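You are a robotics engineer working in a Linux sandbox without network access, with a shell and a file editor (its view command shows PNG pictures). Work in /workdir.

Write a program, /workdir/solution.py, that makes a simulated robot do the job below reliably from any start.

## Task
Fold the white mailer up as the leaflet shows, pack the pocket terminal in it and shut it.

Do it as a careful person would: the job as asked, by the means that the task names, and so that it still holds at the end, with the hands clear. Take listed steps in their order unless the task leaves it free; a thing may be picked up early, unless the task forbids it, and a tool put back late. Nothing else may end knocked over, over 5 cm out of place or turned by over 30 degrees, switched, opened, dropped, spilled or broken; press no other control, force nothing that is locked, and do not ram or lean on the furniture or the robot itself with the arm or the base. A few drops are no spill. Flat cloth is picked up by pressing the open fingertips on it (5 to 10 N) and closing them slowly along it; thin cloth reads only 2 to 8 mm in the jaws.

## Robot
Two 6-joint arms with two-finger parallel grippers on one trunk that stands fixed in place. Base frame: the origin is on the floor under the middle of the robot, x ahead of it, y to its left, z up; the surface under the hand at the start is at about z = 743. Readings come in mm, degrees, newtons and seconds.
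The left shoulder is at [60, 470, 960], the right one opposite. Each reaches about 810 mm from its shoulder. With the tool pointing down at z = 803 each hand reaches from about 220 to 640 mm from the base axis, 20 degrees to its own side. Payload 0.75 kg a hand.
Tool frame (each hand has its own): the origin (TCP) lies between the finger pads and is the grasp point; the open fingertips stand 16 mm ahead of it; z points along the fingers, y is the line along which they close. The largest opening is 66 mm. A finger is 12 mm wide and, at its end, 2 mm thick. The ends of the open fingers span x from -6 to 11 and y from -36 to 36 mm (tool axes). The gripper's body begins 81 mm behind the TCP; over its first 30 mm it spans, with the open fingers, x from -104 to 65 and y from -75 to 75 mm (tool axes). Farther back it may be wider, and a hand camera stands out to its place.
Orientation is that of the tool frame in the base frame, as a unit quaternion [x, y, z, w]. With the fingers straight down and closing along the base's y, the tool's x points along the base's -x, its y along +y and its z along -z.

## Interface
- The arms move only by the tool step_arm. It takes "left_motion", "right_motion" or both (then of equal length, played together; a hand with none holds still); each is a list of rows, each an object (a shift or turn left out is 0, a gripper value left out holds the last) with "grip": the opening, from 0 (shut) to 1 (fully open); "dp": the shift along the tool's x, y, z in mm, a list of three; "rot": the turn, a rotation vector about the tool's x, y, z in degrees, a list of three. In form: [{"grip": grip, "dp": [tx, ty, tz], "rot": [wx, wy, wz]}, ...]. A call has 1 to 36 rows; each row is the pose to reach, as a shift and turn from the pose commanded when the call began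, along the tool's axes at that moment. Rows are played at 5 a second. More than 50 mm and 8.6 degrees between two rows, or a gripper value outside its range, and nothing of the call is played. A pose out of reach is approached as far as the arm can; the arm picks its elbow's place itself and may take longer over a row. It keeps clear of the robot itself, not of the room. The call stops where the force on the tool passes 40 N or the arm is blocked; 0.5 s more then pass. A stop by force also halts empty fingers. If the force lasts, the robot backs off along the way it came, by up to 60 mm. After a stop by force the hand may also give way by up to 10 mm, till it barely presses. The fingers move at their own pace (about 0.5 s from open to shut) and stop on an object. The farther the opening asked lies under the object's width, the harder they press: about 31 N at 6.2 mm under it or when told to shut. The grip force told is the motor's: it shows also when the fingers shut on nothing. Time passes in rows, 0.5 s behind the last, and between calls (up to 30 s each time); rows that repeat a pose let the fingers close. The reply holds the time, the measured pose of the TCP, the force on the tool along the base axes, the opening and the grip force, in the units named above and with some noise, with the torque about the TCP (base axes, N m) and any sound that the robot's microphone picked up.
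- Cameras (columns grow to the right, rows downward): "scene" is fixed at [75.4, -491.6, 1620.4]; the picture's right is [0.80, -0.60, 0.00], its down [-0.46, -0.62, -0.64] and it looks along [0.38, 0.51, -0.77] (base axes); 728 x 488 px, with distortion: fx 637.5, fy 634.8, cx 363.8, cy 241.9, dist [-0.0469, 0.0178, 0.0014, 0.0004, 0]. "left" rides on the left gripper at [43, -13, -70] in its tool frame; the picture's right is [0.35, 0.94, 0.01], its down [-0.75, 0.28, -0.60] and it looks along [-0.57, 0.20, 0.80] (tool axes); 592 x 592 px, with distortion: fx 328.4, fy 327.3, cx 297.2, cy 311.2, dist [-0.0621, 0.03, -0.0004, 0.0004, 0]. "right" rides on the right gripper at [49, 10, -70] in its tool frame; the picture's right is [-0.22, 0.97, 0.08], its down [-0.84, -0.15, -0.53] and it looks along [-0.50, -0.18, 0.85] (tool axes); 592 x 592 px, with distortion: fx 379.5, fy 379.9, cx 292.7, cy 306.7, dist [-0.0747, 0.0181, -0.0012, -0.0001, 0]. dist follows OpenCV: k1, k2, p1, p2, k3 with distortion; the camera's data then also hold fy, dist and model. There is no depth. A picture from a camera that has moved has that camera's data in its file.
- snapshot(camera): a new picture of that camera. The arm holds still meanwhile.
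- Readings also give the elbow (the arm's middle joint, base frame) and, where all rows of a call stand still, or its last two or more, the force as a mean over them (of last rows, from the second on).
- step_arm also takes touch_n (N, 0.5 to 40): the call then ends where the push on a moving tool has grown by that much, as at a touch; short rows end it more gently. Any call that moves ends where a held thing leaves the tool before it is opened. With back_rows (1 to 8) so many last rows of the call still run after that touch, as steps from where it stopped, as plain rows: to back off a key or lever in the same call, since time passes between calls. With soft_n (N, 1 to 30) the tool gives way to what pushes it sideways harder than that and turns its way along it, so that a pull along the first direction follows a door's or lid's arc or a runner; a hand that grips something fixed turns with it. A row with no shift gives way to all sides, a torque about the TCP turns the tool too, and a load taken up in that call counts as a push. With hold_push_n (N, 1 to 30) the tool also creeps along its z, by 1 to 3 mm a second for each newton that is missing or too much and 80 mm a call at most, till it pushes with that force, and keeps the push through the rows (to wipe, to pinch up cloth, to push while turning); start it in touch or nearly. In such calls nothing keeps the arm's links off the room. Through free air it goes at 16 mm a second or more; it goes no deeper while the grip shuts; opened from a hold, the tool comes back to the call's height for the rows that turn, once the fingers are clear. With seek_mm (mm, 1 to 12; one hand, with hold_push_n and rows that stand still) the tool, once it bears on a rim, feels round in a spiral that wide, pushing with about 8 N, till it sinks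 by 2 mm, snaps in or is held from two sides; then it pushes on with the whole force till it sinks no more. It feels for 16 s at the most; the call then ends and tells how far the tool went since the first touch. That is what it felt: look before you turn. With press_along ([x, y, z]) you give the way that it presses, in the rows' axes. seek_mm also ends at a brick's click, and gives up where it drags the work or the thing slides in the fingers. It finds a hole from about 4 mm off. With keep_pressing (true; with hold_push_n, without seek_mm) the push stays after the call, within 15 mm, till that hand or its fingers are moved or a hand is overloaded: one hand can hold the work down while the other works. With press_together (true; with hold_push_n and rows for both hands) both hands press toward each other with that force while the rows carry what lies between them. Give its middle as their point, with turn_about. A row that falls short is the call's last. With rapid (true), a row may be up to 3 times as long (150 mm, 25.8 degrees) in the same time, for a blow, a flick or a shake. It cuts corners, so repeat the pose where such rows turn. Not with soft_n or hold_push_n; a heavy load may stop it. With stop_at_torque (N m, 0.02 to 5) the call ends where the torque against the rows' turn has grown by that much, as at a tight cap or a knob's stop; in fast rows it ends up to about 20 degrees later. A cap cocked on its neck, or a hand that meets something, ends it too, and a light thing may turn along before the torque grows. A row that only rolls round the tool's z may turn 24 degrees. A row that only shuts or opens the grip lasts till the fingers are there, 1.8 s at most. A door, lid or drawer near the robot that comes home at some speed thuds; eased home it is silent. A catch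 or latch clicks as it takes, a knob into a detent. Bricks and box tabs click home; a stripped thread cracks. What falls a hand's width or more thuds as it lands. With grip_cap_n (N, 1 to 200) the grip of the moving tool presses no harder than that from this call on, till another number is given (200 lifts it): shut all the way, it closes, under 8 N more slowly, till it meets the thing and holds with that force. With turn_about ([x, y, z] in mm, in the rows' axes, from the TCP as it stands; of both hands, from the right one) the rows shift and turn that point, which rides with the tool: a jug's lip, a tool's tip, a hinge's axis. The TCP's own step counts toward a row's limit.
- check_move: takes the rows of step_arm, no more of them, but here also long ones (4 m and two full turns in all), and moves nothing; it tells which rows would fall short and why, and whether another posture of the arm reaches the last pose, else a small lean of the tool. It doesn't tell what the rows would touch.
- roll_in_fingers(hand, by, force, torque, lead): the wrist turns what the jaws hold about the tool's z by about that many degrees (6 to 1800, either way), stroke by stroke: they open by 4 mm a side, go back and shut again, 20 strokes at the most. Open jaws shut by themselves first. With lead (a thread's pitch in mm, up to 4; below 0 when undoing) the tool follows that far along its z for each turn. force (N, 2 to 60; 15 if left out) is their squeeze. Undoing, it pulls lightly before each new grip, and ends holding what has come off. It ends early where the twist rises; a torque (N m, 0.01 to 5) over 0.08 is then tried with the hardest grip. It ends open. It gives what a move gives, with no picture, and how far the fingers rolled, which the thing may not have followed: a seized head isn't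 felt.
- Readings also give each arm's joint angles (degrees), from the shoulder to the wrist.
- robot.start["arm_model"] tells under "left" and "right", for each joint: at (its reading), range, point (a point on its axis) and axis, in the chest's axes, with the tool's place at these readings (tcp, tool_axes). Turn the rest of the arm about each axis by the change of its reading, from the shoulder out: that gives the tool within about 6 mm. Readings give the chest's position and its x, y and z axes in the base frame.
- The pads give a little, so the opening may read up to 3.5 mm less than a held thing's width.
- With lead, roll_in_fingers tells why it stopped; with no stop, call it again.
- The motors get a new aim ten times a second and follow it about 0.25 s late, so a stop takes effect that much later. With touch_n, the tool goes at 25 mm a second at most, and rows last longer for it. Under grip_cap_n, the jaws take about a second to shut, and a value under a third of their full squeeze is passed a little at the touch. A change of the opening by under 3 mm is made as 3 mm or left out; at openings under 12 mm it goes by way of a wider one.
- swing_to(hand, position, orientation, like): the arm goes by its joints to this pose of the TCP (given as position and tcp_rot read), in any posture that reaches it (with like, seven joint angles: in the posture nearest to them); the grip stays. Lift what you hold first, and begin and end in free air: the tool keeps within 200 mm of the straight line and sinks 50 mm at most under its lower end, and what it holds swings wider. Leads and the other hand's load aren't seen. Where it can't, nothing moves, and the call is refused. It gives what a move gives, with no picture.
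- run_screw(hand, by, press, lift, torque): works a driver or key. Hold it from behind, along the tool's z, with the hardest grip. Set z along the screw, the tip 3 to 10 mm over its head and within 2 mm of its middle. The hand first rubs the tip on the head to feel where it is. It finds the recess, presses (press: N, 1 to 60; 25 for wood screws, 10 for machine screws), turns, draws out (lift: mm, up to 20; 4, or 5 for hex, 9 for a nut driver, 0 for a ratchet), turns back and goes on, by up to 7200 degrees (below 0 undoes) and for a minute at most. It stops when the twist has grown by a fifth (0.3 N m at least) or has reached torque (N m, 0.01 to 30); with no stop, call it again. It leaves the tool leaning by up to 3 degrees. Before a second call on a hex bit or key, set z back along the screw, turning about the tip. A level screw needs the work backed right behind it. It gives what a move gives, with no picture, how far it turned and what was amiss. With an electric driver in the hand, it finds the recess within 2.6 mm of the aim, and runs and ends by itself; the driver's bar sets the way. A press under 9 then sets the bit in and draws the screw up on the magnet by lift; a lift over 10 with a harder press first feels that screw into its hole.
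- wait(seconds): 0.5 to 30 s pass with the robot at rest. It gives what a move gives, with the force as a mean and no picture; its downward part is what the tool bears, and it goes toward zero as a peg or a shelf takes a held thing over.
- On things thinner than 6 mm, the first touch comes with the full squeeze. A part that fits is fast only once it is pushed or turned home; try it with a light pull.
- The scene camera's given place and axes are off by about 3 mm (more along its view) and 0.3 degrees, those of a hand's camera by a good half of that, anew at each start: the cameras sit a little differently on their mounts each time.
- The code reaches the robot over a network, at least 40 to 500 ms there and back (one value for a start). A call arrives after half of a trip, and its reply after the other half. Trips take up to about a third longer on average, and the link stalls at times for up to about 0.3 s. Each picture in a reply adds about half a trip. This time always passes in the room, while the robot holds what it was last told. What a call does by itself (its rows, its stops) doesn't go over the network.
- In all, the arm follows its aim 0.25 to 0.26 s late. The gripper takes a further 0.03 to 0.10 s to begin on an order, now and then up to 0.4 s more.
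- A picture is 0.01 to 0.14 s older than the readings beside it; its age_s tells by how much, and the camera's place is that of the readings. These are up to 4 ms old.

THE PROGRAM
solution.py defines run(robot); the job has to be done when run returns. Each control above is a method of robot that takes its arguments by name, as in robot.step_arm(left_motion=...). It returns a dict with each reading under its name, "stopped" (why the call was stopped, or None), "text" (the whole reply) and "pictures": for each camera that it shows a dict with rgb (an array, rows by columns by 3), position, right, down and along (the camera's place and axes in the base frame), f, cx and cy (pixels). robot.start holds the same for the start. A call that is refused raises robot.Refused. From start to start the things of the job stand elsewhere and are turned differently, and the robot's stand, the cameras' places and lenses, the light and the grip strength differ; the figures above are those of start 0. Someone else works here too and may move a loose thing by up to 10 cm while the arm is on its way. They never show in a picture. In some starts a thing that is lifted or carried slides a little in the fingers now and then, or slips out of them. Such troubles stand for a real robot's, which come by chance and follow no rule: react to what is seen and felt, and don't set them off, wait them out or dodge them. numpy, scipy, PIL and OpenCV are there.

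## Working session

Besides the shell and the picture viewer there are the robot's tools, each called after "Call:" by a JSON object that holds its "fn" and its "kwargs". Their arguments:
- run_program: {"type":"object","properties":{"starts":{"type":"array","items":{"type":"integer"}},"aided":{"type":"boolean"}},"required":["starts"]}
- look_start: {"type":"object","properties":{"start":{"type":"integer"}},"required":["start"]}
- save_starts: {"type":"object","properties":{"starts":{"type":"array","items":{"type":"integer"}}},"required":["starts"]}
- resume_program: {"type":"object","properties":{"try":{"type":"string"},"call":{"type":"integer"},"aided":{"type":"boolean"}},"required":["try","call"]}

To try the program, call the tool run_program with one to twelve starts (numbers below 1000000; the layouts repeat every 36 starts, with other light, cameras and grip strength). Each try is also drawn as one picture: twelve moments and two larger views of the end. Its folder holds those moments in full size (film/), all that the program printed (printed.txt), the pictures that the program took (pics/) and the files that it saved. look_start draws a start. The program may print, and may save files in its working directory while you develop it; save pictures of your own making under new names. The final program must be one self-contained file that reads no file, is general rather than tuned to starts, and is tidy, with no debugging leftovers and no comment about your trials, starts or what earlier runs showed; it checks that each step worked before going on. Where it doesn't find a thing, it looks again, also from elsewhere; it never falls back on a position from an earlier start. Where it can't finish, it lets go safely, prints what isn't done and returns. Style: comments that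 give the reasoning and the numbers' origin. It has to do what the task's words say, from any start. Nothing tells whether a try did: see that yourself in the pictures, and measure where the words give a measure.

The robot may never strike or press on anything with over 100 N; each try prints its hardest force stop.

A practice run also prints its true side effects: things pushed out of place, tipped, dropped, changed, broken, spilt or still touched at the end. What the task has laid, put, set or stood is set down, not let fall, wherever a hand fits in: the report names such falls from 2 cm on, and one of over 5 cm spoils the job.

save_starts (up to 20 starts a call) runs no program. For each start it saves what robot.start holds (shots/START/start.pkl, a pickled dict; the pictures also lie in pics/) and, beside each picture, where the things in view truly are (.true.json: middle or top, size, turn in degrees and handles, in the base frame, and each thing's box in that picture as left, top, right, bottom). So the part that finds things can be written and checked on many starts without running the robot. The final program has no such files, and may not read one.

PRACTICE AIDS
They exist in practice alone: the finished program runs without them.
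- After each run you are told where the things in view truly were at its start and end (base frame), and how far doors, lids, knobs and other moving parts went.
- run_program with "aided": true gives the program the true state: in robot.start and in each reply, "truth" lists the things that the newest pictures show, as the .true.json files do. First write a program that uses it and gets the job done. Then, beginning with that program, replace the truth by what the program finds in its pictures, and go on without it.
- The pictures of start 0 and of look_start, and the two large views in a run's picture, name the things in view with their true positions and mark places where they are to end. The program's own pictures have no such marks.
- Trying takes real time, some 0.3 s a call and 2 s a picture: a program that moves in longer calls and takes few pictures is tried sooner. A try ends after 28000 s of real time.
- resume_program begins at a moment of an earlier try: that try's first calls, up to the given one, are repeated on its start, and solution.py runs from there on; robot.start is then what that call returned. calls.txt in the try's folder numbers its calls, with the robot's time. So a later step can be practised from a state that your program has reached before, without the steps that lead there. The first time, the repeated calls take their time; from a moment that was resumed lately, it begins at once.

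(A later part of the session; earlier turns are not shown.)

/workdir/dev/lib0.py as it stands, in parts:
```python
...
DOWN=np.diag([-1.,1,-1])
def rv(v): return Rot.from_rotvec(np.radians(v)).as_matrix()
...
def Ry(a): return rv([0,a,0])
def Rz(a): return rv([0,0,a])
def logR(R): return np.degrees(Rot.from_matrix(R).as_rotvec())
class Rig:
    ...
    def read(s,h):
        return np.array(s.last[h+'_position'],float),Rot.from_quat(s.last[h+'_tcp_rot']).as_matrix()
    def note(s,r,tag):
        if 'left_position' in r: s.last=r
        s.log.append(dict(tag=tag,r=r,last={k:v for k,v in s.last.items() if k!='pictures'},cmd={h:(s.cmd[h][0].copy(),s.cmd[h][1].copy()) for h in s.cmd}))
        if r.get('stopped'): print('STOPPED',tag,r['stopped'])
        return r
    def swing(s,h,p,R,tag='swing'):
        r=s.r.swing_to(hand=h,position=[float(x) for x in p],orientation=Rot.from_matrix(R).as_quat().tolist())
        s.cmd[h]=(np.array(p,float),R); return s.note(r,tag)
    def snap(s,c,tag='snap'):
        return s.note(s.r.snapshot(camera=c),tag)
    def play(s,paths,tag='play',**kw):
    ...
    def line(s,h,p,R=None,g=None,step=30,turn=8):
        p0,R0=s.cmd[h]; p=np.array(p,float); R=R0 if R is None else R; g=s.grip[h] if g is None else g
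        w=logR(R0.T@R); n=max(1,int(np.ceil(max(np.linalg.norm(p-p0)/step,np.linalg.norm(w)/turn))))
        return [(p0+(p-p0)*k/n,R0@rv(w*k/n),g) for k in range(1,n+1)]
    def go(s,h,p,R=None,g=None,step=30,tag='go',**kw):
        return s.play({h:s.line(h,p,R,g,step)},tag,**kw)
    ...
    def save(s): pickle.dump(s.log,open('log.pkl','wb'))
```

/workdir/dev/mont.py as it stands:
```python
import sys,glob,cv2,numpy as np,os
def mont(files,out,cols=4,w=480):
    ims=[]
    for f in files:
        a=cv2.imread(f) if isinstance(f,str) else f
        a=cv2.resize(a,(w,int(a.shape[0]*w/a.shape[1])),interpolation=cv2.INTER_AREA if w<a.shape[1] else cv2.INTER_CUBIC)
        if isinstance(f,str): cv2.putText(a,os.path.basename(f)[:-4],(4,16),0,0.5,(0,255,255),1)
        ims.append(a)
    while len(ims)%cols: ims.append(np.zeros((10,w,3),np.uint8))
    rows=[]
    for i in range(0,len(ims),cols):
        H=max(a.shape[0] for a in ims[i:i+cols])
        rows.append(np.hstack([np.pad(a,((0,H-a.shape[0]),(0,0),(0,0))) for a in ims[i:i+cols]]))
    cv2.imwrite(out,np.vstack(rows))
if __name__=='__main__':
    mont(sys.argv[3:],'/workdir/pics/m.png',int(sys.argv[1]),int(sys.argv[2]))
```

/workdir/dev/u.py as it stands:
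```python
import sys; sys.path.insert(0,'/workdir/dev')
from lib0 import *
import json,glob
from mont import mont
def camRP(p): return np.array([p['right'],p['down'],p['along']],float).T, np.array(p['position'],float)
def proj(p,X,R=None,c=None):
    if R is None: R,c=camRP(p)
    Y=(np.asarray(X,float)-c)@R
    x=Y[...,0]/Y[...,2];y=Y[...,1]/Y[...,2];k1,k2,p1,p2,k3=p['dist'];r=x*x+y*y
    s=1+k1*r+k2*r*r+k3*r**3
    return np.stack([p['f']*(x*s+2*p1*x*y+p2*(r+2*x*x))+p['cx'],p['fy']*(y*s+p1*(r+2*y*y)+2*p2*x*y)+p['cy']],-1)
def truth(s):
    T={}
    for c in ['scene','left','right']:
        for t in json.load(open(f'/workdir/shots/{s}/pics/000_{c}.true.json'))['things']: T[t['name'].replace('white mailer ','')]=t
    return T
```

View /workdir/pics/m.png

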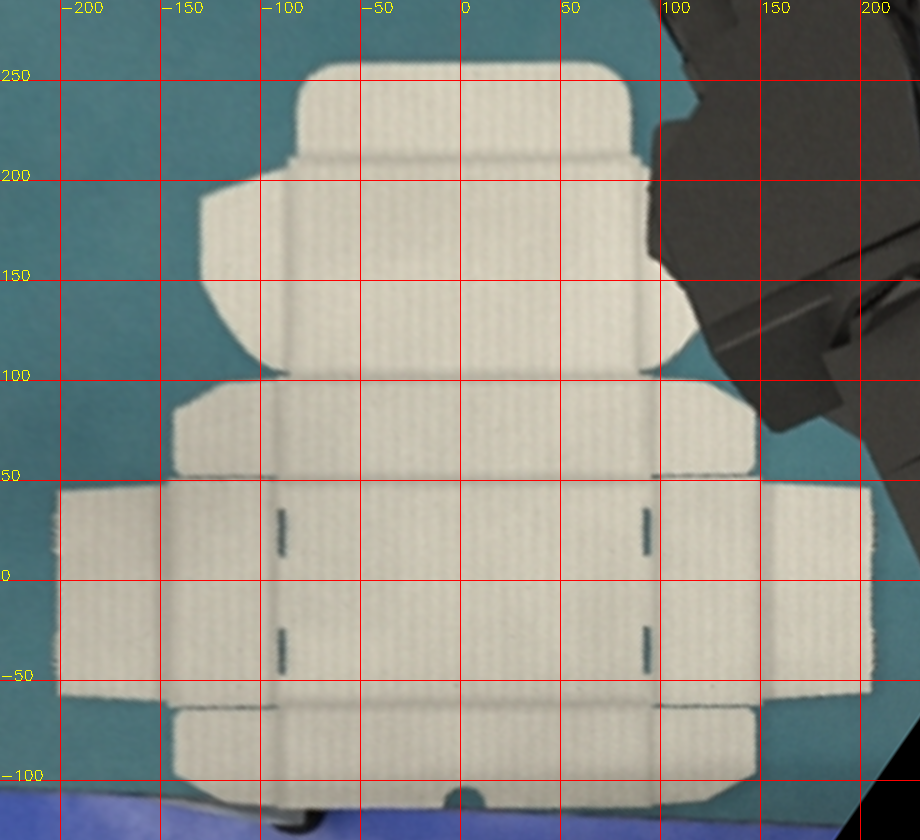

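```bash
cd /workdir && rm -f pics/m.png; cat > dev/flat.py <<'EOF'
from u import *
from scipy.optimize import least_squares
from scipy.ndimage import map_coordinates
HALF=[(10,-107.5),(93.4,-107.5),(122,-104.5),(145.4,-91),(145.4,-60),None,(152.6,-54),(203.5,-51),(203.5,-41),None,(203.5,-19),(203.5,19),None,(203.5,41),(203.5,51),(152.6,54),None,
 (145.4,60),(145.4,91),(122,104.5),(100,106.8),None,(100,113),(112,124),(123,139),(132,156),(132,197),(89,213),None,(83.5,219),(83.5,243),(81.8,251.4),(77,258.5),(70,263.3),(61.5,265),(0,265)]
def samples(H=HALF,step=4):
    P=[];N=[]
    for a,b in zip(H[:-1],H[1:]):
        if a is None or b is None: continue
        a=np.array(a,float);b=np.array(b,float);L=np.linalg.norm(b-a);n=max(1,int(L/step));d=(b-a)/L
        for k in range(n):
            q=a+(b-a)*(k+.5)/n
            P+=[[q[0],q[1],0],[-q[0],q[1],0]];N+=[[d[1],-d[0],0],[-d[1],-d[0],0]]
    return np.array(P),np.array(N)
P0,N0=samples()
def fit(p,R,c,ranges=(45,25,12,6,3,3),P0=P0,N0=N0):
    rgb=p['rgb'].astype(np.float32);W=cv2.GaussianBlur(rgb[...,0],(0,0),.7);B=rgb[...,2]-rgb[...,0]
    h,w=W.shape
    for rg in ranges:
        x=proj(p,P0,R,c);T=np.cross(N0,[0,0,1]);t=proj(p,P0+T*.5,R,c)-x;n=np.stack([t[:,1],-t[:,0]],1);n/=np.linalg.norm(n,axis=1)[:,None]
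        n*=np.sign(((proj(p,P0+N0*.5,R,c)-x)*n).sum(1))[:,None]
        s=np.arange(-rg-1,rg+1.01,.5);Q=x[:,None]+n[:,None]*s[None,:,None]
        I=map_coordinates(W,[Q[...,1],Q[...,0]],order=1,cval=np.nan);G=np.nan_to_num(I[:,:-2]-I[:,2:])
        Q2=Q[:,1:-1]+n[:,None]*5;ok=map_coordinates(B,[Q2[...,1],Q2[...,0]],order=1)>20
        k=np.clip((G*ok).argmax(1),1,G.shape[1]-2);i=np.arange(len(k));a,b,d=G[i,k-1],G[i,k],G[i,k+1]
        off=s[1:-1][k]+.5*np.clip(.5*(a-d)/(a-2*b+d-1e-6),-1,1);Y=(P0-c)@R
        good=(b>15)&ok[i,k]&(Y[:,2]>0.5*np.linalg.norm(Y,axis=1))
        tgt=(x+n*off[:,None])[good];nn=n[good];PP=P0[good]
        if good.sum()<10: return R,c,0,9,None
        f=lambda z:np.r_[((proj(p,PP,rv(z[:3])@R,c+z[3:])-tgt)*nn).sum(1),z*.002*rg]
        r=least_squares(f,np.zeros(6),loss='cauchy',f_scale=rg/6);R=rv(r.x[:3])@R;c=c+r.x[3:]
    return R,c,good.sum(),np.median(abs(r.fun)),(PP,tgt,nn)
if __name__=='__main__':
    log=pickle.load(open('/workdir/runs/004_start0/log.pkl','rb'))
    Rb=Rz(-91.7);cb=np.array([321.3,-30.7,744.7])
    u,v=np.meshgrid(np.arange(0,215,1/4),np.arange(270,-112,-1/4));stack=[]
    for l in log:
        for cam,p in l['r']['pictures'].items():
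            if cam=='scene' and l is not log[2]: continue
            R,c=camRP(p);R1,c1,n,e,_=fit(p,Rb.T@R,Rb.T@(c-cb))
            dR=Rb@R1@R.T;ct=Rb@c1+cb
            tcp=np.array(l['last'][cam+'_position']) if cam!='scene' else cb
            print(cam,n,round(e,2),'rot',logR(dR),'cam',ct-c,'tcp',ct+dR@(tcp-c)-tcp,l['last'].get(cam+'_joint angles'))
            if cam!='scene' and n>100 and c1[2]<330:
                for sg in(1,-1):
                    m=proj(p,np.stack([u*sg,v,0*u],-1),R1,c1).astype(np.float32)
                    a=cv2.remap(p['rgb'][...,::-1],m,None,cv2.INTER_CUBIC).astype(np.float32)
                    d=np.linalg.norm(np.stack([u*sg,v,0*u],-1)-c1,axis=-1);wt=(c1[2]/d**3)**4*cv2.erode((a.max(-1)>75).astype(np.uint8)|(cv2.blur(a.max(-1),(25,25))>100),np.ones((21,21)))
                    stack.append((a*wt[...,None],wt))
    a=(sum(x[0] for x in stack)/(sum(x[1] for x in stack)[...,None]+1e-40)).astype(np.uint8)
    for q in HALF:
        if q: cv2.circle(a,(int(q[0]*4),int((270-q[1])*4)),2,(0,0,255),-1)
    cv2.imwrite('/workdir/pics/m.png',a)
EOF
cd dev; python3 flat.py
```

```text
scene 278 0.13 rot [ 0.2 -0.2 -0.1] cam [ 2.1 -0.4 -2.9] tcp [ 6.   2.  -0.6] None
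left 199 0.15 rot [-2.7  2.1 -0.8] cam [-0.7  7.   7.6] tcp [-3.4  2.9  6.2] [54.9, 25.6, 0.0, 53.3, 13.0, 110.6, 58.4]
left 186 0.17 rot [-2.7  2.1 -0.2] cam [-0.2  5.3  8.1] tcp [-3.1  1.5  6.7] [55.4, 35.1, 0.0, 55.6, 12.7, 98.5, 56.8]
left 150 0.18 rot [-1.9  2.4  0.5] cam [-1.1  3.   7.3] tcp [-4.1  1.   5.1] [63.8, 34.4, 0.0, 73.0, 0.4, 74.6, 63.5]
left 183 0.13 rot [-1.7  2.   1. ] cam [-0.6  3.4  5.2] tcp [-2.7  1.9  4.7] [62.3, 31.7, 0.0, 88.3, -0.2, 62.0, 12.4]
left 221 0.19 rot [-2.1  1.9  0.8] cam [0.8 3.7 3.4] tcp [-0.9  1.3  4.6] [54.1, 26.2, 0.0, 87.8, -0.1, 68.7, -35.5]
left 155 0.12 rot [-1.8  0.7  1.7] cam [2.7 4.3 3. ] tcp [4.  3.2 4.9] [48.5, 25.3, 0.0, 106.5, 22.2, 36.0, -58.6]
left 175 0.19 rot [-2.4  1.7  0.4] cam [2.2 3.9 1.8] tcp [0.5 0.8 4.2] [47.5, 33.2, 0.0, 74.0, 0.1, 74.1, -81.9]
left 45 0.05 rot [-2.3  1.   0.2] cam [-2.   0.4 10. ] tcp [-3.2 -2.2  8.9] [24.5, -9.5, 0.0, 113.2, 0.0, 77.5, 23.6]
left 70 0.08 rot [-3.4  1.2  0.2] cam [0.6 4.8 3.3] tcp [-0.9  0.8  1.7] [24.3, -9.6, 0.0, 113.3, 0.1, 77.6, 23.7]
right 207 0.17 rot [-1.6  0.7 -4.1] cam [ 1.   0.7 -1.3] tcp [-1.  -3.5 -1.2] [55.2, 25.4, 0.0, 51.9, 12.1, 111.2, 59.1]
right 195 0.2 rot [-1.6  0.8 -4.3] cam [ 1.6  0.5 -1.2] tcp [-0.5 -3.8 -1.2] [55.8, 34.8, 0.0, 54.6, 11.8, 98.9, 57.6]
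right 170 0.21 rot [-0.8  0.6 -4.9] cam [ 2.2  0.2 -2.4] tcp [ 0.2 -4.6 -2.7] [63.8, 34.2, 0.0, 72.0, -0.2, 75.2, 63.7]
right 140 0.22 rot [-0.7  0.7 -4.9] cam [ 0.4 -1.2 -1.7] tcp [ 1.8 -5.5 -2.5] [61.9, 31.2, 0.0, 87.6, -0.6, 62.4, 12.3]
right 174 0.23 rot [-0.5  0.8 -4.9] cam [-1.2 -3.3 -1.3] tcp [ 1.5 -4.8 -1.8] [54.2, 25.6, 0.0, 87.3, -0.8, 68.7, -35.2]
right 85 0.13 rot [-0.3  2.4 -4.6] cam [-1.1 -2.7 -0.9] tcp [ 2.3 -4.  -1.8] [48.3, 24.8, 0.0, 105.7, 21.3, 36.4, -58.1]
right 132 0.19 rot [-0.3  1.1 -4.8] cam [-0.3 -4.6 -2.2] tcp [ 2.  -3.3 -2. ] [47.3, 32.8, 0.0, 72.8, -0.3, 74.5, -82.4]
right 49 0.11 rot [ 0.5  1.6 -4.7] cam [ 4.1 -0.   1.1] tcp [ 1.2 -3.3 -0.3] [24.4, -10.2, 0.0, 113.2, -0.1, 77.0, 23.6]
right 67 0.1 rot [ 0.4  1.7 -4.7] cam [ 4.9 -0.   1.5] tcp [ 1.8 -3.2 -0. ] [24.3, -10.3, 0.0, 113.2, -0.1, 77.3, 23.6]
```

View /workdir/pics/m.png

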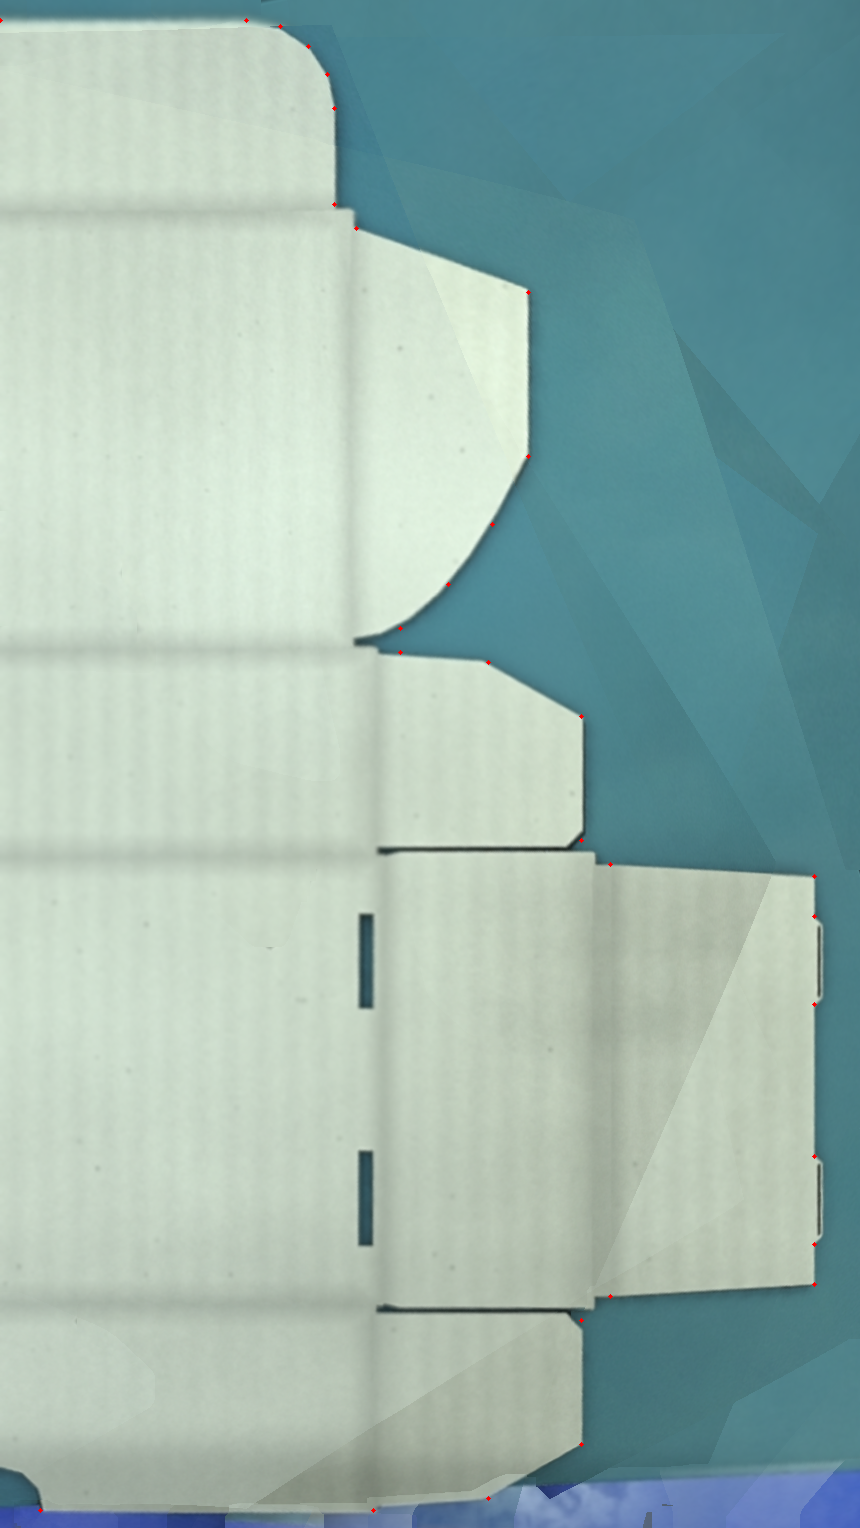

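```bash
cd /workdir && cat > dev/kin.py <<'EOF'
from u import *
def fk(am,q,chest=np.array([0,0,960.]),full=False):
    R=np.eye(3);t=np.zeros(3);pts=[];axs=[]
    for i in range(7):
        a=np.array(am['axis'][i]);p=np.array(am['point'][i])
        pts.append(R@p+t+chest);axs.append(R@a)
        if i==2: continue
        Ri=rv(a/np.linalg.norm(a)*(q[i]-am['at'][i]));t=t+R@(p-Ri@p);R=R@Ri
    out=R@am['tcp']+t+chest,R@np.array(am['tool_axes']).T
    return out+(np.array(pts),np.array(axs)) if full else out
EOF
cat > dev/cal1.py <<'EOF'
from flat import *
from kin import *
log=pickle.load(open('/workdir/runs/004_start0/log.pkl','rb'));st=pickle.load(open('/workdir/shots/0/start.pkl','rb'))
Rb=Rz(-91.7);cb=np.array([321.3,-30.7,744.7])
for h in('left','right'):
    am=st['arm_model'][h];D=[]
    for l in log:
        p=l['r']['pictures'].get(h)
        if p is None: continue
        R,c=camRP(p);R1,c1,n,e,m=fit(p,Rb.T@R,Rb.T@(c-cb))
        tp=np.array(l['last'][h+'_position']);tR=Rot.from_quat(l['last'][h+'_tcp_rot']).as_matrix();q=l['last'][h+'_joint angles']
        fp,fR,pts,axs=fk(am,q,full=True)
        print(h,'fk',fp-tp,logR(fR@tR.T),'cam in tool',tR.T@(c-tp),logR(tR.T@R))
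        D.append((p,R,c,m,pts,axs,tp,Rb@R1,Rb@c1+cb))
    J=[0,1,3,4,5,6]
    def pose(z,d):
        p,R,c,m,pts,axs,tp=d[:7]
        R0,c0=R,c;c=c+R@z[9:12];R=R@rv(z[6:9])
        for k in range(5,-1,-1):
            j=J[k];g=np.cross(pts[6]-pts[j],[0,0,-1])@axs[j]/500
            Ri=rv(axs[j]*(z[k]+z[12+k]*g));R=Ri@R;c=pts[j]+Ri@(c-pts[j])
        return R,c+z[18:21]
    for sig in([3]*6+[.2]*3+[1.5]*3+[1e-3]*6+[.3]*3,[3]*6+[.2]*3+[1.5]*3+[2]*6+[.3]*3,[3]*6+[.2]*3+[1.5]*3+[2]*6+[3]*3):
        def f(z):
            o=[z/sig*3]
            for d in D:
                R,c=pose(z,d);PP,tgt,nn=d[3];o.append(((proj(d[0],PP@Rb.T+cb,R,c)-tgt)*nn).sum(1))
            return np.concatenate(o)
        r=least_squares(f,np.zeros(21),loss='soft_l1',x_scale=sig)
        np.set_printoptions(precision=2);print(r.x,np.median(abs(r.fun)));np.set_printoptions(precision=1)
    for d in D:
        R,c=pose(r.x,d);e=d[1].T@(d[6]-d[2]);print(logR(d[7]@R.T),d[8]+d[7]@e-c-R@e)
EOF
cd dev; python3 cal1.py
```

```text
left fk [-0.  -0.1 -0.4] [-0. -0. -0.] cam in tool [ 43.3 -13.9 -69.2] [-32.  -23.1  67.1]
left fk [-0.4  0.   0.3] [ 0.1 -0.  -0. ] cam in tool [ 43.4 -13.7 -68.7] [-32.1 -23.1  67. ]
left fk [-0.2 -0.  -0.1] [ 0.  0. -0.] cam in tool [ 43.5 -13.1 -68.7] [-32.1 -23.2  67. ]
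left fk [-0.1  0.1  0.1] [ 0.1  0.  -0. ] cam in tool [ 43.3 -13.1 -69.5] [-32.  -23.   67.1]
left fk [-0.3  0.4  0.1] [ 0.  -0.  -0.1] cam in tool [ 43.8 -13.4 -69.1] [-32.1 -23.   67.2]
left fk [-0.2 -0.2 -0.1] [-0.  -0.1  0. ] cam in tool [ 43.8 -13.9 -68.8] [-32.2 -23.   66.9]
left fk [ 0.1 -0.3  0.2] [-0.1  0.   0. ] cam in tool [ 43.8 -12.8 -69.4] [-31.9 -23.   67.1]
left fk [ 0.  -0.  -0.2] [0.  0.  0.1] cam in tool [ 43.5 -12.7 -69. ] [-32.  -23.   66.8]
left fk [0.1 0.1 0.1] [-0.  -0.1 -0.1] cam in tool [ 43.5 -13.3 -69.1] [-32.  -23.2  67.1]
[-0.78 -0.42  0.25  2.91 -0.47 -1.21  0.01  0.02  0.02  1.59 -0.02 -2.19  0.   -0.    0.    0.    0.    0.   -0.41  2.44  0.  ] 0.2442003925356245
[-0.73 -0.29 -0.17  2.94 -0.45 -1.17  0.02  0.03  0.02  1.56  0.05 -2.33 -0.   -0.09  0.67  0.48  1.01  0.   -0.06  2.86  0.02] 0.22709975732725085
[-0.85  0.08 -0.34  2.94 -0.42 -1.28  0.01  0.03  0.02  1.68 -0.07 -2.03 -0.   -0.21  0.5   0.57  1.35  0.   -1.5   3.12  1.26] 0.2088549326788854
[-0.2  0.1  0. ] [ 0.5  1.5 -0.3]
[-0.1  0.1  0. ] [ 0.4  0.7 -0.1]
[-0.1  0.1  0.1] [ 0.3 -0.2  0.6]
[0.1 0.1 0. ] [-0.2 -0.2  0.4]
[ 0.   0.1 -0. ] [ 0.3 -0.2  0.5]
[-0.1 -0.  -0. ] [ 0.2 -0.2 -0.4]
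[-0.   0.1 -0. ] [ 0.3  0.2 -0.1]
[ 0.6  0.3 -0.1] [ 0.6 -0.7  5.4]
[-0.5  0.5 -0.1] [ 2.9  2.3 -1.8]
right fk [ 0.5 -0.2 -0.3] [-0.1  0.  -0.2] cam in tool [ 46.7  10.6 -70.7] [-18.8 -31.6  98.8]
right fk [-0.3  0.4 -0. ] [0.  0.1 0.1] cam in tool [ 47.   10.5 -69.4] [-18.7 -31.6  98.7]
right fk [ 0.1 -0.1 -0.7] [-0.1 -0.1 -0.1] cam in tool [ 46.9  10.2 -69. ] [-19.  -31.9  98.7]
right fk [ 0.   0.6 -0. ] [ 0.1 -0.1  0. ] cam in tool [ 47.   10.2 -69.5] [-18.8 -31.7  98.7]
right fk [ 0.1  0.  -0.1] [-0.1  0.   0.1] cam in tool [ 47.    9.9 -69.9] [-18.7 -31.6  98.6]
right fk [-0.  -0.4 -0.6] [-0.   0.1 -0.1] cam in tool [ 47.9  11.2 -68.3] [-18.9 -32.   98.9]
right fk [ 0.3 -0.2 -0.2] [ 0.1 -0.   0. ] cam in tool [ 47.2  10.  -70. ] [-18.7 -31.6  98.6]
right fk [ 0.2 -0.1 -0.3] [ 0.  0. -0.] cam in tool [ 47.1   9.9 -69.8] [-18.7 -31.5  98.8]
right fk [-0.  -0.  -0.1] [-0.1 -0.  -0. ] cam in tool [ 47.   10.  -69.6] [-18.8 -31.6  98.7]
[-0.5   0.44 -0.27  0.72  0.96  4.19 -0.01  0.01  0.03 -1.28 -0.07 -0.7  -0.    0.   -0.   -0.   -0.    0.    1.38 -0.3   0.13] 0.40947181195607196
[-0.64 -0.28  0.79  0.67  0.8   4.02 -0.01 -0.01  0.01 -1.42 -0.18 -0.16 -0.    0.55 -1.46 -0.14 -1.09 -0.    0.11  0.43  0.01] 0.32877308372861824
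[-0.44 -0.54  0.88  0.67  0.69  4.21 -0.02 -0.01  0.01 -1.16 -0.59  0.1   0.    0.58 -0.99 -0.13 -1.17  0.    2.29  0.52  0.11] 0.3062159819716758
[-0.1 -0.3  0.1] [-2.   0.3 -0.7]
[-0.1 -0.3  0. ] [-1.5  0.2 -0.4]
[-0.1 -0.2 -0. ] [-1.   0.2 -0.9]
[-0.  -0.2  0. ] [ 0.2  0.  -0.8]
[ 0.1 -0.1  0. ] [-0.4 -0.3 -0.2]
[-0.1 -0.1  0.1] [ 0.3 -0.   0.1]
[-0. -0.  0.] [-0.1  0.1 -0. ]
[0.3 0.6 0.1] [ 3.2 -1.2  0.3]
[0.2 0.8 0.1] [ 3.9 -1.1  0.6]
```

```bash
cd /workdir && python3 - <<'EOF'
import sys; sys.path.insert(0,'/workdir/dev')
from kin import *
np.set_printoptions(precision=3)
for h in('left','right'):
    A=[]
    for s in range(36):
        am=pickle.load(open(f'/workdir/shots/{s}/start.pkl','rb'))['arm_model'][h]
        p,R,pts,axs=fk(am,np.zeros(7),full=True);A.append(np.vstack([p,R.T,pts,axs]))
    print(h);print(np.mean(A,0));print(np.std(A,0).max())
for s in range(36):
    d=pickle.load(open(f'/workdir/shots/{s}/start.pkl','rb'));o=[]
    for h in('left','right'):
        p=d['pictures'][h];R,c=camRP(p);tR=Rot.from_quat(d[h+'_tcp_rot']).as_matrix()
        o+=[np.round(tR.T@(c-d[h+'_position'])),np.round(tR.T@R[:,2],2),p['f'],p['rgb'].shape[:2]]
    if s%3==0: print(s,*o)
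EOF
```

```text
left
[[ 119.468  469.985 1759.729]
 [   1.      -0.001    0.001]
 [   0.001    1.      -0.   ]
 [  -0.001    0.       1.   ]
 [  60.     470.     911.947]
 [  60.     470.     960.   ]
 [  60.     470.     960.   ]
 [ 119.554  470.004 1259.997]
 [ 119.555  470.005 1459.995]
 [ 119.545  469.993 1559.993]
 [ 119.544  469.995 1664.746]
 [   0.       0.      -1.   ]
 [  -0.       1.       0.   ]
 [   0.       0.       0.   ]
 [  -0.       1.       0.   ]
 [   0.       0.      -1.   ]
 [  -0.       1.      -0.   ]
 [   0.      -0.      -1.   ]]
0.08728302222320859
right
[[ 119.486 -469.997 1759.77 ]
 [   1.       0.001    0.001]
 [  -0.001    1.       0.   ]
 [  -0.001   -0.       1.   ]
 [  60.    -470.     911.953]
 [  60.    -470.     960.   ]
 [  60.    -470.     960.   ]
 [ 119.55  -470.002 1260.011]
 [ 119.558 -470.    1460.008]
 [ 119.554 -470.003 1560.013]
 [ 119.563 -470.006 1664.759]
 [   0.       0.       1.   ]
 [  -0.       1.       0.   ]
 [   0.       0.       0.   ]
 [  -0.       1.      -0.   ]
 [  -0.      -0.       1.   ]
 [  -0.       1.       0.   ]
 [   0.      -0.       1.   ]]
0.07673774193511203
0 [ 44. -13. -69.] [-0.57  0.2   0.8 ] 328.4 (592, 592) [ 47.  10. -70.] [-0.5  -0.19  0.85] 379.5 (592, 592)
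3 [ 51.  -9. -69.] [-0.62  0.14  0.77] 406.1 (592, 592) [ 47.  17. -72.] [-0.54 -0.16  0.83] 411.0 (592, 592)
6 [ 49. -14. -69.] [-0.6   0.13  0.79] 337.6 (592, 592) [ 44.  15. -74.] [-0.54 -0.19  0.82] 374.6 (592, 592)
9 [ 54. -17. -74.] [-0.61  0.18  0.78] 393.5 (592, 592) [ 45.   9. -71.] [-0.53 -0.15  0.84] 397.4 (592, 592)
12 [ 45. -17. -74.] [-0.58  0.13  0.8 ] 371.6 (592, 592) [ 49.  17. -75.] [-0.54 -0.21  0.81] 343.2 (592, 592)
15 [ 48.  -7. -72.] [-0.57  0.09  0.82] 407.6 (592, 592) [ 48.   8. -74.] [-0.57 -0.21  0.8 ] 375.9 (592, 592)
18 [ 50. -18. -73.] [-0.52  0.1   0.85] 388.7 (592, 592) [ 43.  13. -73.] [-0.54 -0.16  0.83] 372.0 (592, 592)
21 [ 48. -14. -75.] [-0.51  0.17  0.84] 395.0 (592, 592) [ 45.  12. -74.] [-0.54 -0.17  0.83] 415.8 (592, 592)
24 [ 51. -15. -71.] [-0.58  0.13  0.81] 337.4 (592, 592) [ 55.  12. -76.] [-0.59 -0.19  0.78] 399.4 (592, 592)
27 [ 46. -13. -70.] [-0.55  0.19  0.81] 376.5 (592, 592) [ 49.  15. -72.] [-0.59 -0.17  0.79] 325.0 (592, 592)
30 [ 54. -13. -74.] [-0.56  0.11  0.82] 351.7 (592, 592) [ 56.  10. -75.] [-0.6  -0.18  0.78] 385.2 (592, 592)
33 [ 53. -11. -74.] [-0.57  0.08  0.81] 379.7 (592, 592) [ 51.  13. -70.] [-0.52 -0.14  0.84] 339.0 (592, 592)
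```

Call:
{"fn": "save_starts", "kwargs": {"starts": [36,73,110,1011,5008,77777]}}

```text
shots/36: start.pkl, pics/000_scene.true.json, pics/000_right.true.json, pics/000_left.true.json
shots/73: start.pkl, pics/000_scene.true.json, pics/000_right.true.json, pics/000_left.true.json
shots/110: start.pkl, pics/000_scene.true.json, pics/000_right.true.json, pics/000_left.true.json
shots/1011: start.pkl, pics/000_scene.true.json, pics/000_right.true.json, pics/000_left.true.json
shots/5008: start.pkl, pics/000_scene.true.json, pics/000_right.true.json, pics/000_left.true.json
shots/77777: start.pkl, pics/000_scene.true.json, pics/000_right.true.json, pics/000_left.true.json
```

```bash
cd /workdir && python3 - <<'EOF'
import sys; sys.path.insert(0,'/workdir/dev')
from u import *
for s in [36,73,110,1011,5008,77777]:
  for k in(s,s%36):
    T=truth(k);m=T['white mailer'];p=T['pocket terminal']
    d=pickle.load(open(f'/workdir/shots/{k}/start.pkl','rb'))
    print(k,m['centre'],m['size'],m['yaw'],p['centre'],p['size'],p['yaw'],d['pictures']['scene']['position'])
EOF
cat > dev/arm.py <<'EOF'
SIDE={'left':1,'right':-1}
UPPER=np.hypot(300,59.55); BEND=np.degrees(np.arctan2(59.55,300)); FORE=300.; HAND=199.75
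def shoulder(h): return np.array([60.,470*SIDE[h],960.])
def FK(h,q):
    R=Rz(q[0])@Ry(q[1]); p=shoulder(h)+R@[59.55,0,300]
    R=R@Ry(q[2]); p=p+R[:,2]*FORE
    R=R@Rz(q[3])@Ry(q[4])@Rz(q[5])
    return p+R[:,2]*HAND,R
def IK(h,p,R):
    w=p-R[:,2]*HAND-shoulder(h); d=np.linalg.norm(w); r=np.hypot(w[0],w[1])
    ac=lambda x:np.degrees(np.arccos(np.clip(x,-1,1)))
    q0=np.degrees(np.arctan2(w[1],w[0]))
    q1=np.degrees(np.arctan2(r,w[2]))-ac((UPPER**2+d*d-FORE**2)/(2*UPPER*d))-BEND
    q2=180-ac((UPPER**2+FORE**2-d*d)/(2*UPPER*FORE))+BEND
    M=(Rz(q0)@Ry(q1+q2)).T@R
    return np.array([q0,q1,q2,np.degrees(np.arctan2(M[1,2],M[0,2])),ac(M[2,2]),np.degrees(np.arctan2(M[2,1],-M[2,0]))])
EOF
cat > dev/e2.py <<'EOF'
def run(robot):
    g=Rig(robot); rng=np.random.default_rng(0)
    q={}
    for h in SIDE:
        g.swing(h,[330,170*SIDE[h],900],Rz(-40*SIDE[h])@DOWN); q[h]=IK(h,*g.cmd[h])
    def goq(d,tag,hold=0):
        g.play({h:g.line(h,*FK(h,q[h]+d),step=20,turn=5)+[FK(h,q[h]+d)+(1,)]*hold for h in SIDE},tag)
    for a in list(np.arange(0,4.1,.4))+list(np.arange(4,-4.1,-.4))+list(np.arange(-4,0.1,.4)):
        goq(np.ones(6)*a*[1,1,-1,1,1,1],'ramp')
    for k in range(16):
        goq(rng.normal(0,3,6),'rand')
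        if k%4==0: g.note(robot.wait(seconds=3),'wait')
    # the left gripper seen by the right camera
    g.swing('right',[330,-170,900],Rz(90)@Ry(-25)@DOWN)
    for gr in(1,0):
      for yaw in(0,-45,-90,-135,-180):
        g.go('left',[330,40,850],Rz(yaw)@DOWN,g=gr); g.snap('right','finger')
    g.save()
EOF
cat dev/lib0.py dev/arm.py dev/e2.py > solution.py
```

```text
36 [321.0, -31.0, 744.0] [191.0, 112.0, 2.0] -92.0 [590.0, -297.0, 756.0] [58.0, 140.0, 27.0] 93.0 [ 246.6  665.1 1357. ]
0 [321.0, -31.0, 744.0] [191.0, 112.0, 2.0] -92.0 [590.0, -297.0, 756.0] [58.0, 140.0, 27.0] 93.0 [  75.4 -491.6 1620.4]
73 [397.0, 310.0, 739.0] [191.0, 112.0, 2.0] -84.0 [419.0, -98.0, 752.0] [58.0, 140.0, 27.0] -144.0 [  -8.1  828.1 1812.3]
1 [397.0, 310.0, 739.0] [191.0, 112.0, 2.0] -84.0 [419.0, -98.0, 752.0] [58.0, 140.0, 27.0] -144.0 [  -7.3 -375.5 1882.6]
110 [354.0, 124.0, 741.0] [191.0, 112.0, 2.0] -56.0 [385.0, -125.0, 754.0] [58.0, 140.0, 27.0] -30.0 [ 193.6 -867.2 1692.8]
2 [354.0, 124.0, 741.0] [191.0, 112.0, 2.0] -56.0 [385.0, -125.0, 754.0] [58.0, 140.0, 27.0] -30.0 [ 115.7 -845.6 2165.9]
1011 [309.0, 117.0, 741.0] [191.0, 112.0, 2.0] -107.0 [332.0, -164.0, 754.0] [58.0, 140.0, 27.0] 24.0 [  14.6 1339.2 1721.8]
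3 [309.0, 117.0, 741.0] [191.0, 112.0, 2.0] -107.0 [332.0, -164.0, 754.0] [58.0, 140.0, 27.0] 24.0 [ 272.4  665.7 1434.8]
5008 [351.0, 109.0, 735.0] [191.0, 112.0, 2.0] -82.0 [511.0, -162.0, 748.0] [58.0, 140.0, 27.0] -94.0 [ 181.6  703.5 1487.9]
4 [351.0, 109.0, 735.0] [191.0, 112.0, 2.0] -82.0 [511.0, -162.0, 748.0] [58.0, 140.0, 27.0] -94.0 [ 108.4  897.1 1801.8]
77777 [344.0, 25.0, 745.0] [191.0, 112.0, 2.0] -104.0 [520.0, -249.0, 758.0] [58.0, 140.0, 27.0] 157.0 [ 333.7  633.3 1450.5]
17 [344.0, 25.0, 745.0] [191.0, 112.0, 2.0] -104.0 [520.0, -249.0, 758.0] [58.0, 140.0, 27.0] 157.0 [ -14.8 -407.  1585.9]
```

Call:
{"fn": "run_program", "kwargs": {"starts": [0]}}

```text
start 0: the program ran to its end; ended at 94 s after 86 calls; force stops 0; side effects: none; picture: runs/006_start0/film.png
truly, at the start (base frame, mm): white mailer middle [321.0, -31.0, 744.0], turned -92.0 degrees; pocket terminal middle [590.0, -297.0, 756.0], turned 93.0 degrees; white mailer inside top [325.0, -31.0, 745.0], turned -92.0 degrees; white mailer right inner wall middle [316.0, -209.0, 744.0], turned to 0.0 degrees (shut 90.0, open 0.0); white mailer right wall top middle [317.0, -181.0, 744.0], turned to 0.0 degrees (shut 90.0, open 0.0); white mailer left outer wall middle [325.0, 91.0, 744.0], turned to 0.0 degrees (shut 90.0, open 0.0); white mailer left back ear middle [405.0, 85.0, 744.0], turned to 0.0 degrees (shut 90.0, open 0.0); white mailer right outer wall middle [318.0, -153.0, 744.0], turned to 0.0 degrees (shut 90.0, open 0.0); white mailer left wall top middle [326.0, 120.0, 744.0], turned to 0.0 degrees (shut 90.0, open 0.0); white mailer back wall middle [404.0, -33.0, 744.0], turned to -0.0 degrees (shut 90.0, open 0.0); white mailer right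 back ear middle [399.0, -151.0, 744.0], turned to 0.0 degrees (shut 90.0, open 0.0); white mailer left inner wall middle [327.0, 147.0, 744.0], turned to 0.0 degrees (shut 90.0, open 0.0); white mailer left front ear middle [244.0, 89.0, 744.0], turned to -0.0 degrees (shut 90.0, open 0.0); white mailer front wall middle [240.0, -28.0, 744.0], turned to 0.0 degrees (shut 90.0, open 0.0); white mailer left lid wing middle [490.0, 71.0, 744.0], turned to 0.0 degrees (shut 90.0, open 0.0); white mailer right front ear middle [238.0, -146.0, 744.0], turned to -0.0 degrees (shut 90.0, open 0.0)
truly, at the end (base frame, mm): white mailer middle [321.0, -31.0, 744.0], turned -92.0 degrees; pocket terminal middle [590.0, -297.0, 756.0], turned 93.0 degrees; white mailer inside top [325.0, -31.0, 745.0], turned -92.0 degrees; white mailer left outer wall middle [325.0, 91.0, 744.0], turned to 0.0 degrees (shut 90.0, open 0.0); white mailer left wall top middle [326.0, 120.0, 744.0], turned to 0.0 degrees (shut 90.0, open 0.0); white mailer left front ear middle [244.0, 89.0, 744.0], turned to -0.0 degrees (shut 90.0, open 0.0); white mailer left back ear middle [405.0, 85.0, 744.0], turned to 0.0 degrees (shut 90.0, open 0.0); white mailer left inner wall middle [327.0, 147.0, 744.0], turned to 0.0 degrees (shut 90.0, open 0.0); white mailer front wall middle [240.0, -28.0, 744.0], turned to 0.0 degrees (shut 90.0, open 0.0); white mailer right wall top middle [317.0, -181.0, 744.0], turned to 0.0 degrees (shut 90.0, open 0.0); white mailer right outer wall middle [318.0, -153.0, 744.0], turned to 0.0 degrees (shut 90.0, open 0.0); white mailer back wall middle [404.0, -33.0, 744.0], turned to -0.0 degrees (shut 90.0, open 0.0); white mailer right inner wall middle [316.0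, -209.0, 744.0], turned to 0.0 degrees (shut 90.0, open 0.0); white mailer right back ear middle [399.0, -151.0, 744.0], turned to 0.0 degrees (shut 90.0, open 0.0); white mailer right front ear middle [238.0, -146.0, 744.0], turned to -0.0 degrees (shut 90.0, open 0.0); white mailer left lid wing middle [490.0, 71.0, 744.0], turned to 0.0 degrees (shut 90.0, open 0.0)
truly, parts that move: white mailer right inner wall turns from 90 (shut) to 0 (open) degrees: 0 at the start, 0 to 0 on the way, 0 at the end; white mailer right wall top turns from 90 (shut) to 0 (open) degrees: 0 at the start, 0 to 0 on the way, 0 at the end; white mailer left outer wall turns from 90 (shut) to 0 (open) degrees: 0 at the start, 0 to 0 on the way, 0 at the end; white mailer left back ear turns from 90 (shut) to 0 (open) degrees: 0 at the start, 0 to 0 on the way, 0 at the end; white mailer right outer wall turns from 90 (shut) to 0 (open) degrees: 0 at the start, 0 to 0 on the way, 0 at the end; white mailer left wall top turns from 90 (shut) to 0 (open) degrees: 0 at the start, 0 to 0 on the way, 0 at the end; white mailer back wall turns from 90 (shut) to 0 (open) degrees: -0 at the start, -0 to -0 on the way, -0 at the end; white mailer right back ear turns from 90 (shut) to 0 (open) degrees: 0 at the start, 0 to 0 on the way, 0 at the end
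```

```bash
cd /workdir; rm -f pics/m.png; cat >> dev/u.py <<'EOF'
exec(open('/workdir/dev/arm.py').read())
def qread(h,r):
    q=np.delete(np.array(r[h+'_joint angles'],float),2)
    return q*([-1,1,1,-1,1,-1] if h=='left' else 1)
EOF
python3 - <<'EOF'
import sys; sys.path.insert(0,'/workdir/dev')
from u import *
log=pickle.load(open('/workdir/runs/006_start0/log.pkl','rb'))
prev=None
for i,l in enumerate(log):
    if l['tag'] in('ramp','rand','wait'):
        qc={h:IK(h,*l['cmd'][h]) for h in SIDE}
        if prev is None: prev=qc
        if l['tag']!='ramp' or i%2==0: print(l['tag'],qc['left']-prev['left'],*[qread(h,l['r'])-qc[h] for h in SIDE]);
        prev=qc
mont(sorted(glob.glob('/workdir/runs/006_start0/pics/*right.png'))[1:],'/workdir/pics/m.png',5,380)
EOF
```

```text
ramp [0. 0. 0. 0. 0. 0.] [-0.3  1.5  0.   0.   0.   0. ] [-0.2  0.3  0.9  0.1  0.   0.3]
ramp [ 0.4  0.4 -0.4  0.4  0.4  0.4] [-0.2  0.7  0.8 -0.4 -0.4 -0.2] [-0.4  0.5  0.6 -0.1  0.1 -0.4]
ramp [ 0.4  0.4 -0.4  0.4  0.4  0.4] [-0.3  0.2  1.1 -0.4 -0.2 -0.1] [-0.2  0.1  1.1 -0.1 -0.3 -0.3]
ramp [ 0.4  0.4 -0.4  0.4  0.4  0.4] [-0.5  0.2  1.2  0.1 -0.4 -0.4] [-0.3  0.2  1.  -0.2 -0.2 -0.6]
ramp [ 0.4  0.4 -0.4  0.4  0.4  0.4] [-0.4  0.5  0.8 -0.1  0.1 -0.1] [-0.4  0.3  0.9 -0.1 -0.2 -0.5]
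ramp [ 0.4  0.4 -0.4  0.4  0.4  0.4] [-0.3  0.2  1.  -0.2 -0.2 -0.3] [-0.2  0.2  0.9 -0.3 -0.3 -0. ]
ramp [-0.4 -0.4  0.4 -0.4 -0.4 -0.4] [ 0.1  0.6  0.6  0.1 -0.1  0.1] [0.2 0.6 0.5 0.  0.1 0.3]
ramp [-0.4 -0.4  0.4 -0.4 -0.4 -0.4] [0.2 1.4 0.  0.2 0.  0.1] [ 0.2  1.4 -0.2  0.   0.4 -0.1]
ramp [-0.4 -0.4  0.4 -0.4 -0.4 -0.4] [ 0.4  1.7 -0.1  0.1  0.1  0.4] [ 0.4  1.4  0.2 -0.  -0.1  0.4]
ramp [-0.4 -0.4  0.4 -0.4 -0.4 -0.4] [ 0.3  1.7 -0.3  0.2  0.3  0.3] [ 0.4  1.7  0.  -0.   0.3  0.6]
ramp [-0.4 -0.4  0.4 -0.4 -0.4 -0.4] [ 0.2  1.6 -0.1  0.4  0.2  0.4] [ 0.3  1.8 -0.1  0.2  0.3  0.3]
ramp [-0.4 -0.4  0.4 -0.4 -0.4 -0.4] [0.4 1.5 0.  0.1 0.1 0.6] [ 0.3  1.8 -0.4  0.1  0.6  0.1]
ramp [-0.4 -0.4  0.4 -0.4 -0.4 -0.4] [ 0.4  1.5  0.  -0.   0.1  0.4] [0.2 1.5 0.1 0.3 0.1 0.2]
ramp [-0.4 -0.4  0.4 -0.4 -0.4 -0.4] [0.3 1.5 0.  0.2 0.1 0.5] [0.3 1.6 0.  0.1 0.2 0.1]
ramp [-0.4 -0.4  0.4 -0.4 -0.4 -0.4] [ 0.4  1.6 -0.1  0.1  0.2  0.7] [ 0.4  1.7 -0.2  0.1  0.4  0.4]
ramp [-0.4 -0.4  0.4 -0.4 -0.4 -0.4] [ 0.3  1.6 -0.2  0.1  0.3  0.5] [0.4 1.6 0.  0.1 0.  0.1]
ramp [ 0.  0.  0. -0. -0.  0.] [0.3 1.5 0.1 0.2 0.  0.3] [ 0.2  1.6  0.   0.4  0.1 -0. ]
ramp [ 0.4  0.4 -0.4  0.4  0.4  0.4] [-0.4  0.7  0.9 -0.1 -0.1 -0.5] [-0.4  0.8  0.8 -0.1 -0.1 -0.4]
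ramp [ 0.4  0.4 -0.4  0.4  0.4  0.4] [-0.3  0.3  0.9  0.1  0.1 -0.3] [-0.4  0.3  0.9 -0.1 -0.1 -0.4]
ramp [ 0.4  0.4 -0.4  0.4  0.4  0.4] [-0.2  0.4  0.9 -0.4 -0.1  0.1] [-0.2  0.2  1.1 -0.3 -0.4 -0.3]
ramp [ 0.4  0.4 -0.4  0.4  0.4  0.4] [-0.3  0.2  1.2 -0.2 -0.3 -0.4] [-0.3  0.3  0.9 -0.  -0.3 -0.2]
ramp [ 0.4  0.4 -0.4  0.4  0.4  0.4] [-0.4  0.3  0.8  0.   0.1 -0.3] [-0.3  0.3  0.9 -0.2 -0.2 -0.4]
rand [ 0.4 -0.4  1.9  0.3 -1.6  1.1] [-0.5  0.7  0.  -0.   0.1 -0.7] [-0.4  0.7 -0.1  0.1  0.3 -0.5]
wait [0. 0. 0. 0. 0. 0.] [-0.5  0.7  0.  -0.   0.1 -0.7] [-0.4  0.7  0.1  0.1  0.1 -0.5]
rand [ 3.5  3.2 -4.  -4.1 -0.3 -1. ] [-0.2  0.4  0.8  0.1  0.2  0.4] [-0.4  0.3  1.1  0.3 -0.2 -0. ]
rand [-10.9  -3.5  -1.6   1.6   0.2  -1.1] [ 0.3  1.7  0.8 -0.1  0.2  0.5] [ 0.3  1.8  0.8 -0.3  0.2  0.1]
rand [ 8.2  3.8  3.4  6.3 -0.4  2. ] [-0.1  0.4 -0.1 -0.4  0.1 -0.1] [-0.1  0.1  0.4 -0.3 -0.2 -0.2]
rand [ 1.5 -2.8 -1.8 -6.9  0.6 -0.4] [-0.3  1.9  0.8  0.3  0.2  0.3] [-0.2  1.9  0.8  0.3  0.1  0.2]
wait [0. 0. 0. 0. 0. 0.] [-0.3  1.9  0.7  0.2  0.3  0.3] [-0.2  1.9  0.7  0.2  0.1  0.2]
rand [-5.7 -0.9  1.8  4.4  2.   0.4] [ 0.3  1.7 -0.1 -0.2 -0.  -0.1] [ 0.2  1.6  0.4 -0.1 -0.2 -0.2]
rand [ 1.1  0.2  2.8  2.9 -4.4  3.5] [-0.2  1.4  0.2 -0.3  0.  -0.2] [-0.4  1.3 -0.1 -0.3  0.4 -0.2]
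rand [ 6.   2.7 -1.6 -5.4  8.2  1.3] [-0.1  0.4  0.9  0.1 -0.2  0. ] [-0.3  0.2  1.1  0.1 -0.5 -0.2]
rand [ 1.4  1.6  0.3 -2.7 -4.4 -3.9] [-0.3  0.4  0.6  0.2  0.2  0.2] [-0.3  0.2  0.7  0.1  0.   0.2]
wait [0. 0. 0. 0. 0. 0.] [-0.3  0.4  0.6  0.2  0.2  0.2] [-0.3  0.3  0.7  0.1  0.   0.2]
rand [-9.3 -2.8  0.2  5.7 -3.5 -4. ] [ 0.2  1.7  0.3 -0.3  0.2  0.2] [ 0.2  1.7  0.5 -0.1  0.3  0.1]
rand [ 2.6 -4.7  3.9 -3.6  4.5  1.2] [-0.4  1.6  0.   0.3 -0.5 -0.3] [-0.3  1.6  0.2  0.1 -0.3 -0.4]
rand [ 6.1  7.5 -3.3 -5.1 -0.8  2.8] [-0.3  0.4  0.9  0.4 -0.  -0.3] [-0.4  0.3  0.9  0.3  0.2 -0.3]
rand [-1.7 -5.8  3.6  2.6 -2.1  0.8] [ 0.3  1.7 -0.1 -0.1  0.1 -0.2] [ 0.3  1.4  0.3 -0.2  0.  -0.2]
wait [0. 0. 0. 0. 0. 0.] [ 0.3  1.6 -0.  -0.   0.  -0.2] [ 0.3  1.3  0.4 -0.1  0.  -0.2]
rand [-2.9  7.9 -4.9  2.1  0.9 -6.1] [ 0.3  0.3  1.1 -0.1 -0.2  0.6] [ 0.2 -0.1  1.4 -0.2 -0.3  0.4]
rand [-4.  -4.1  1.2  5.8 -1.1  8.3] [ 0.3  1.7  0.1  0.   0.1 -0.4] [ 0.4  1.6  0.2 -0.4 -0.1 -0.3]
rand [ 3.   2.8 -3.  -6.1  3.  -2. ] [-0.2  0.4  0.9  0.2 -0.2  0.6] [-0.3  0.3  0.9  0.2 -0.1  0.4]
```

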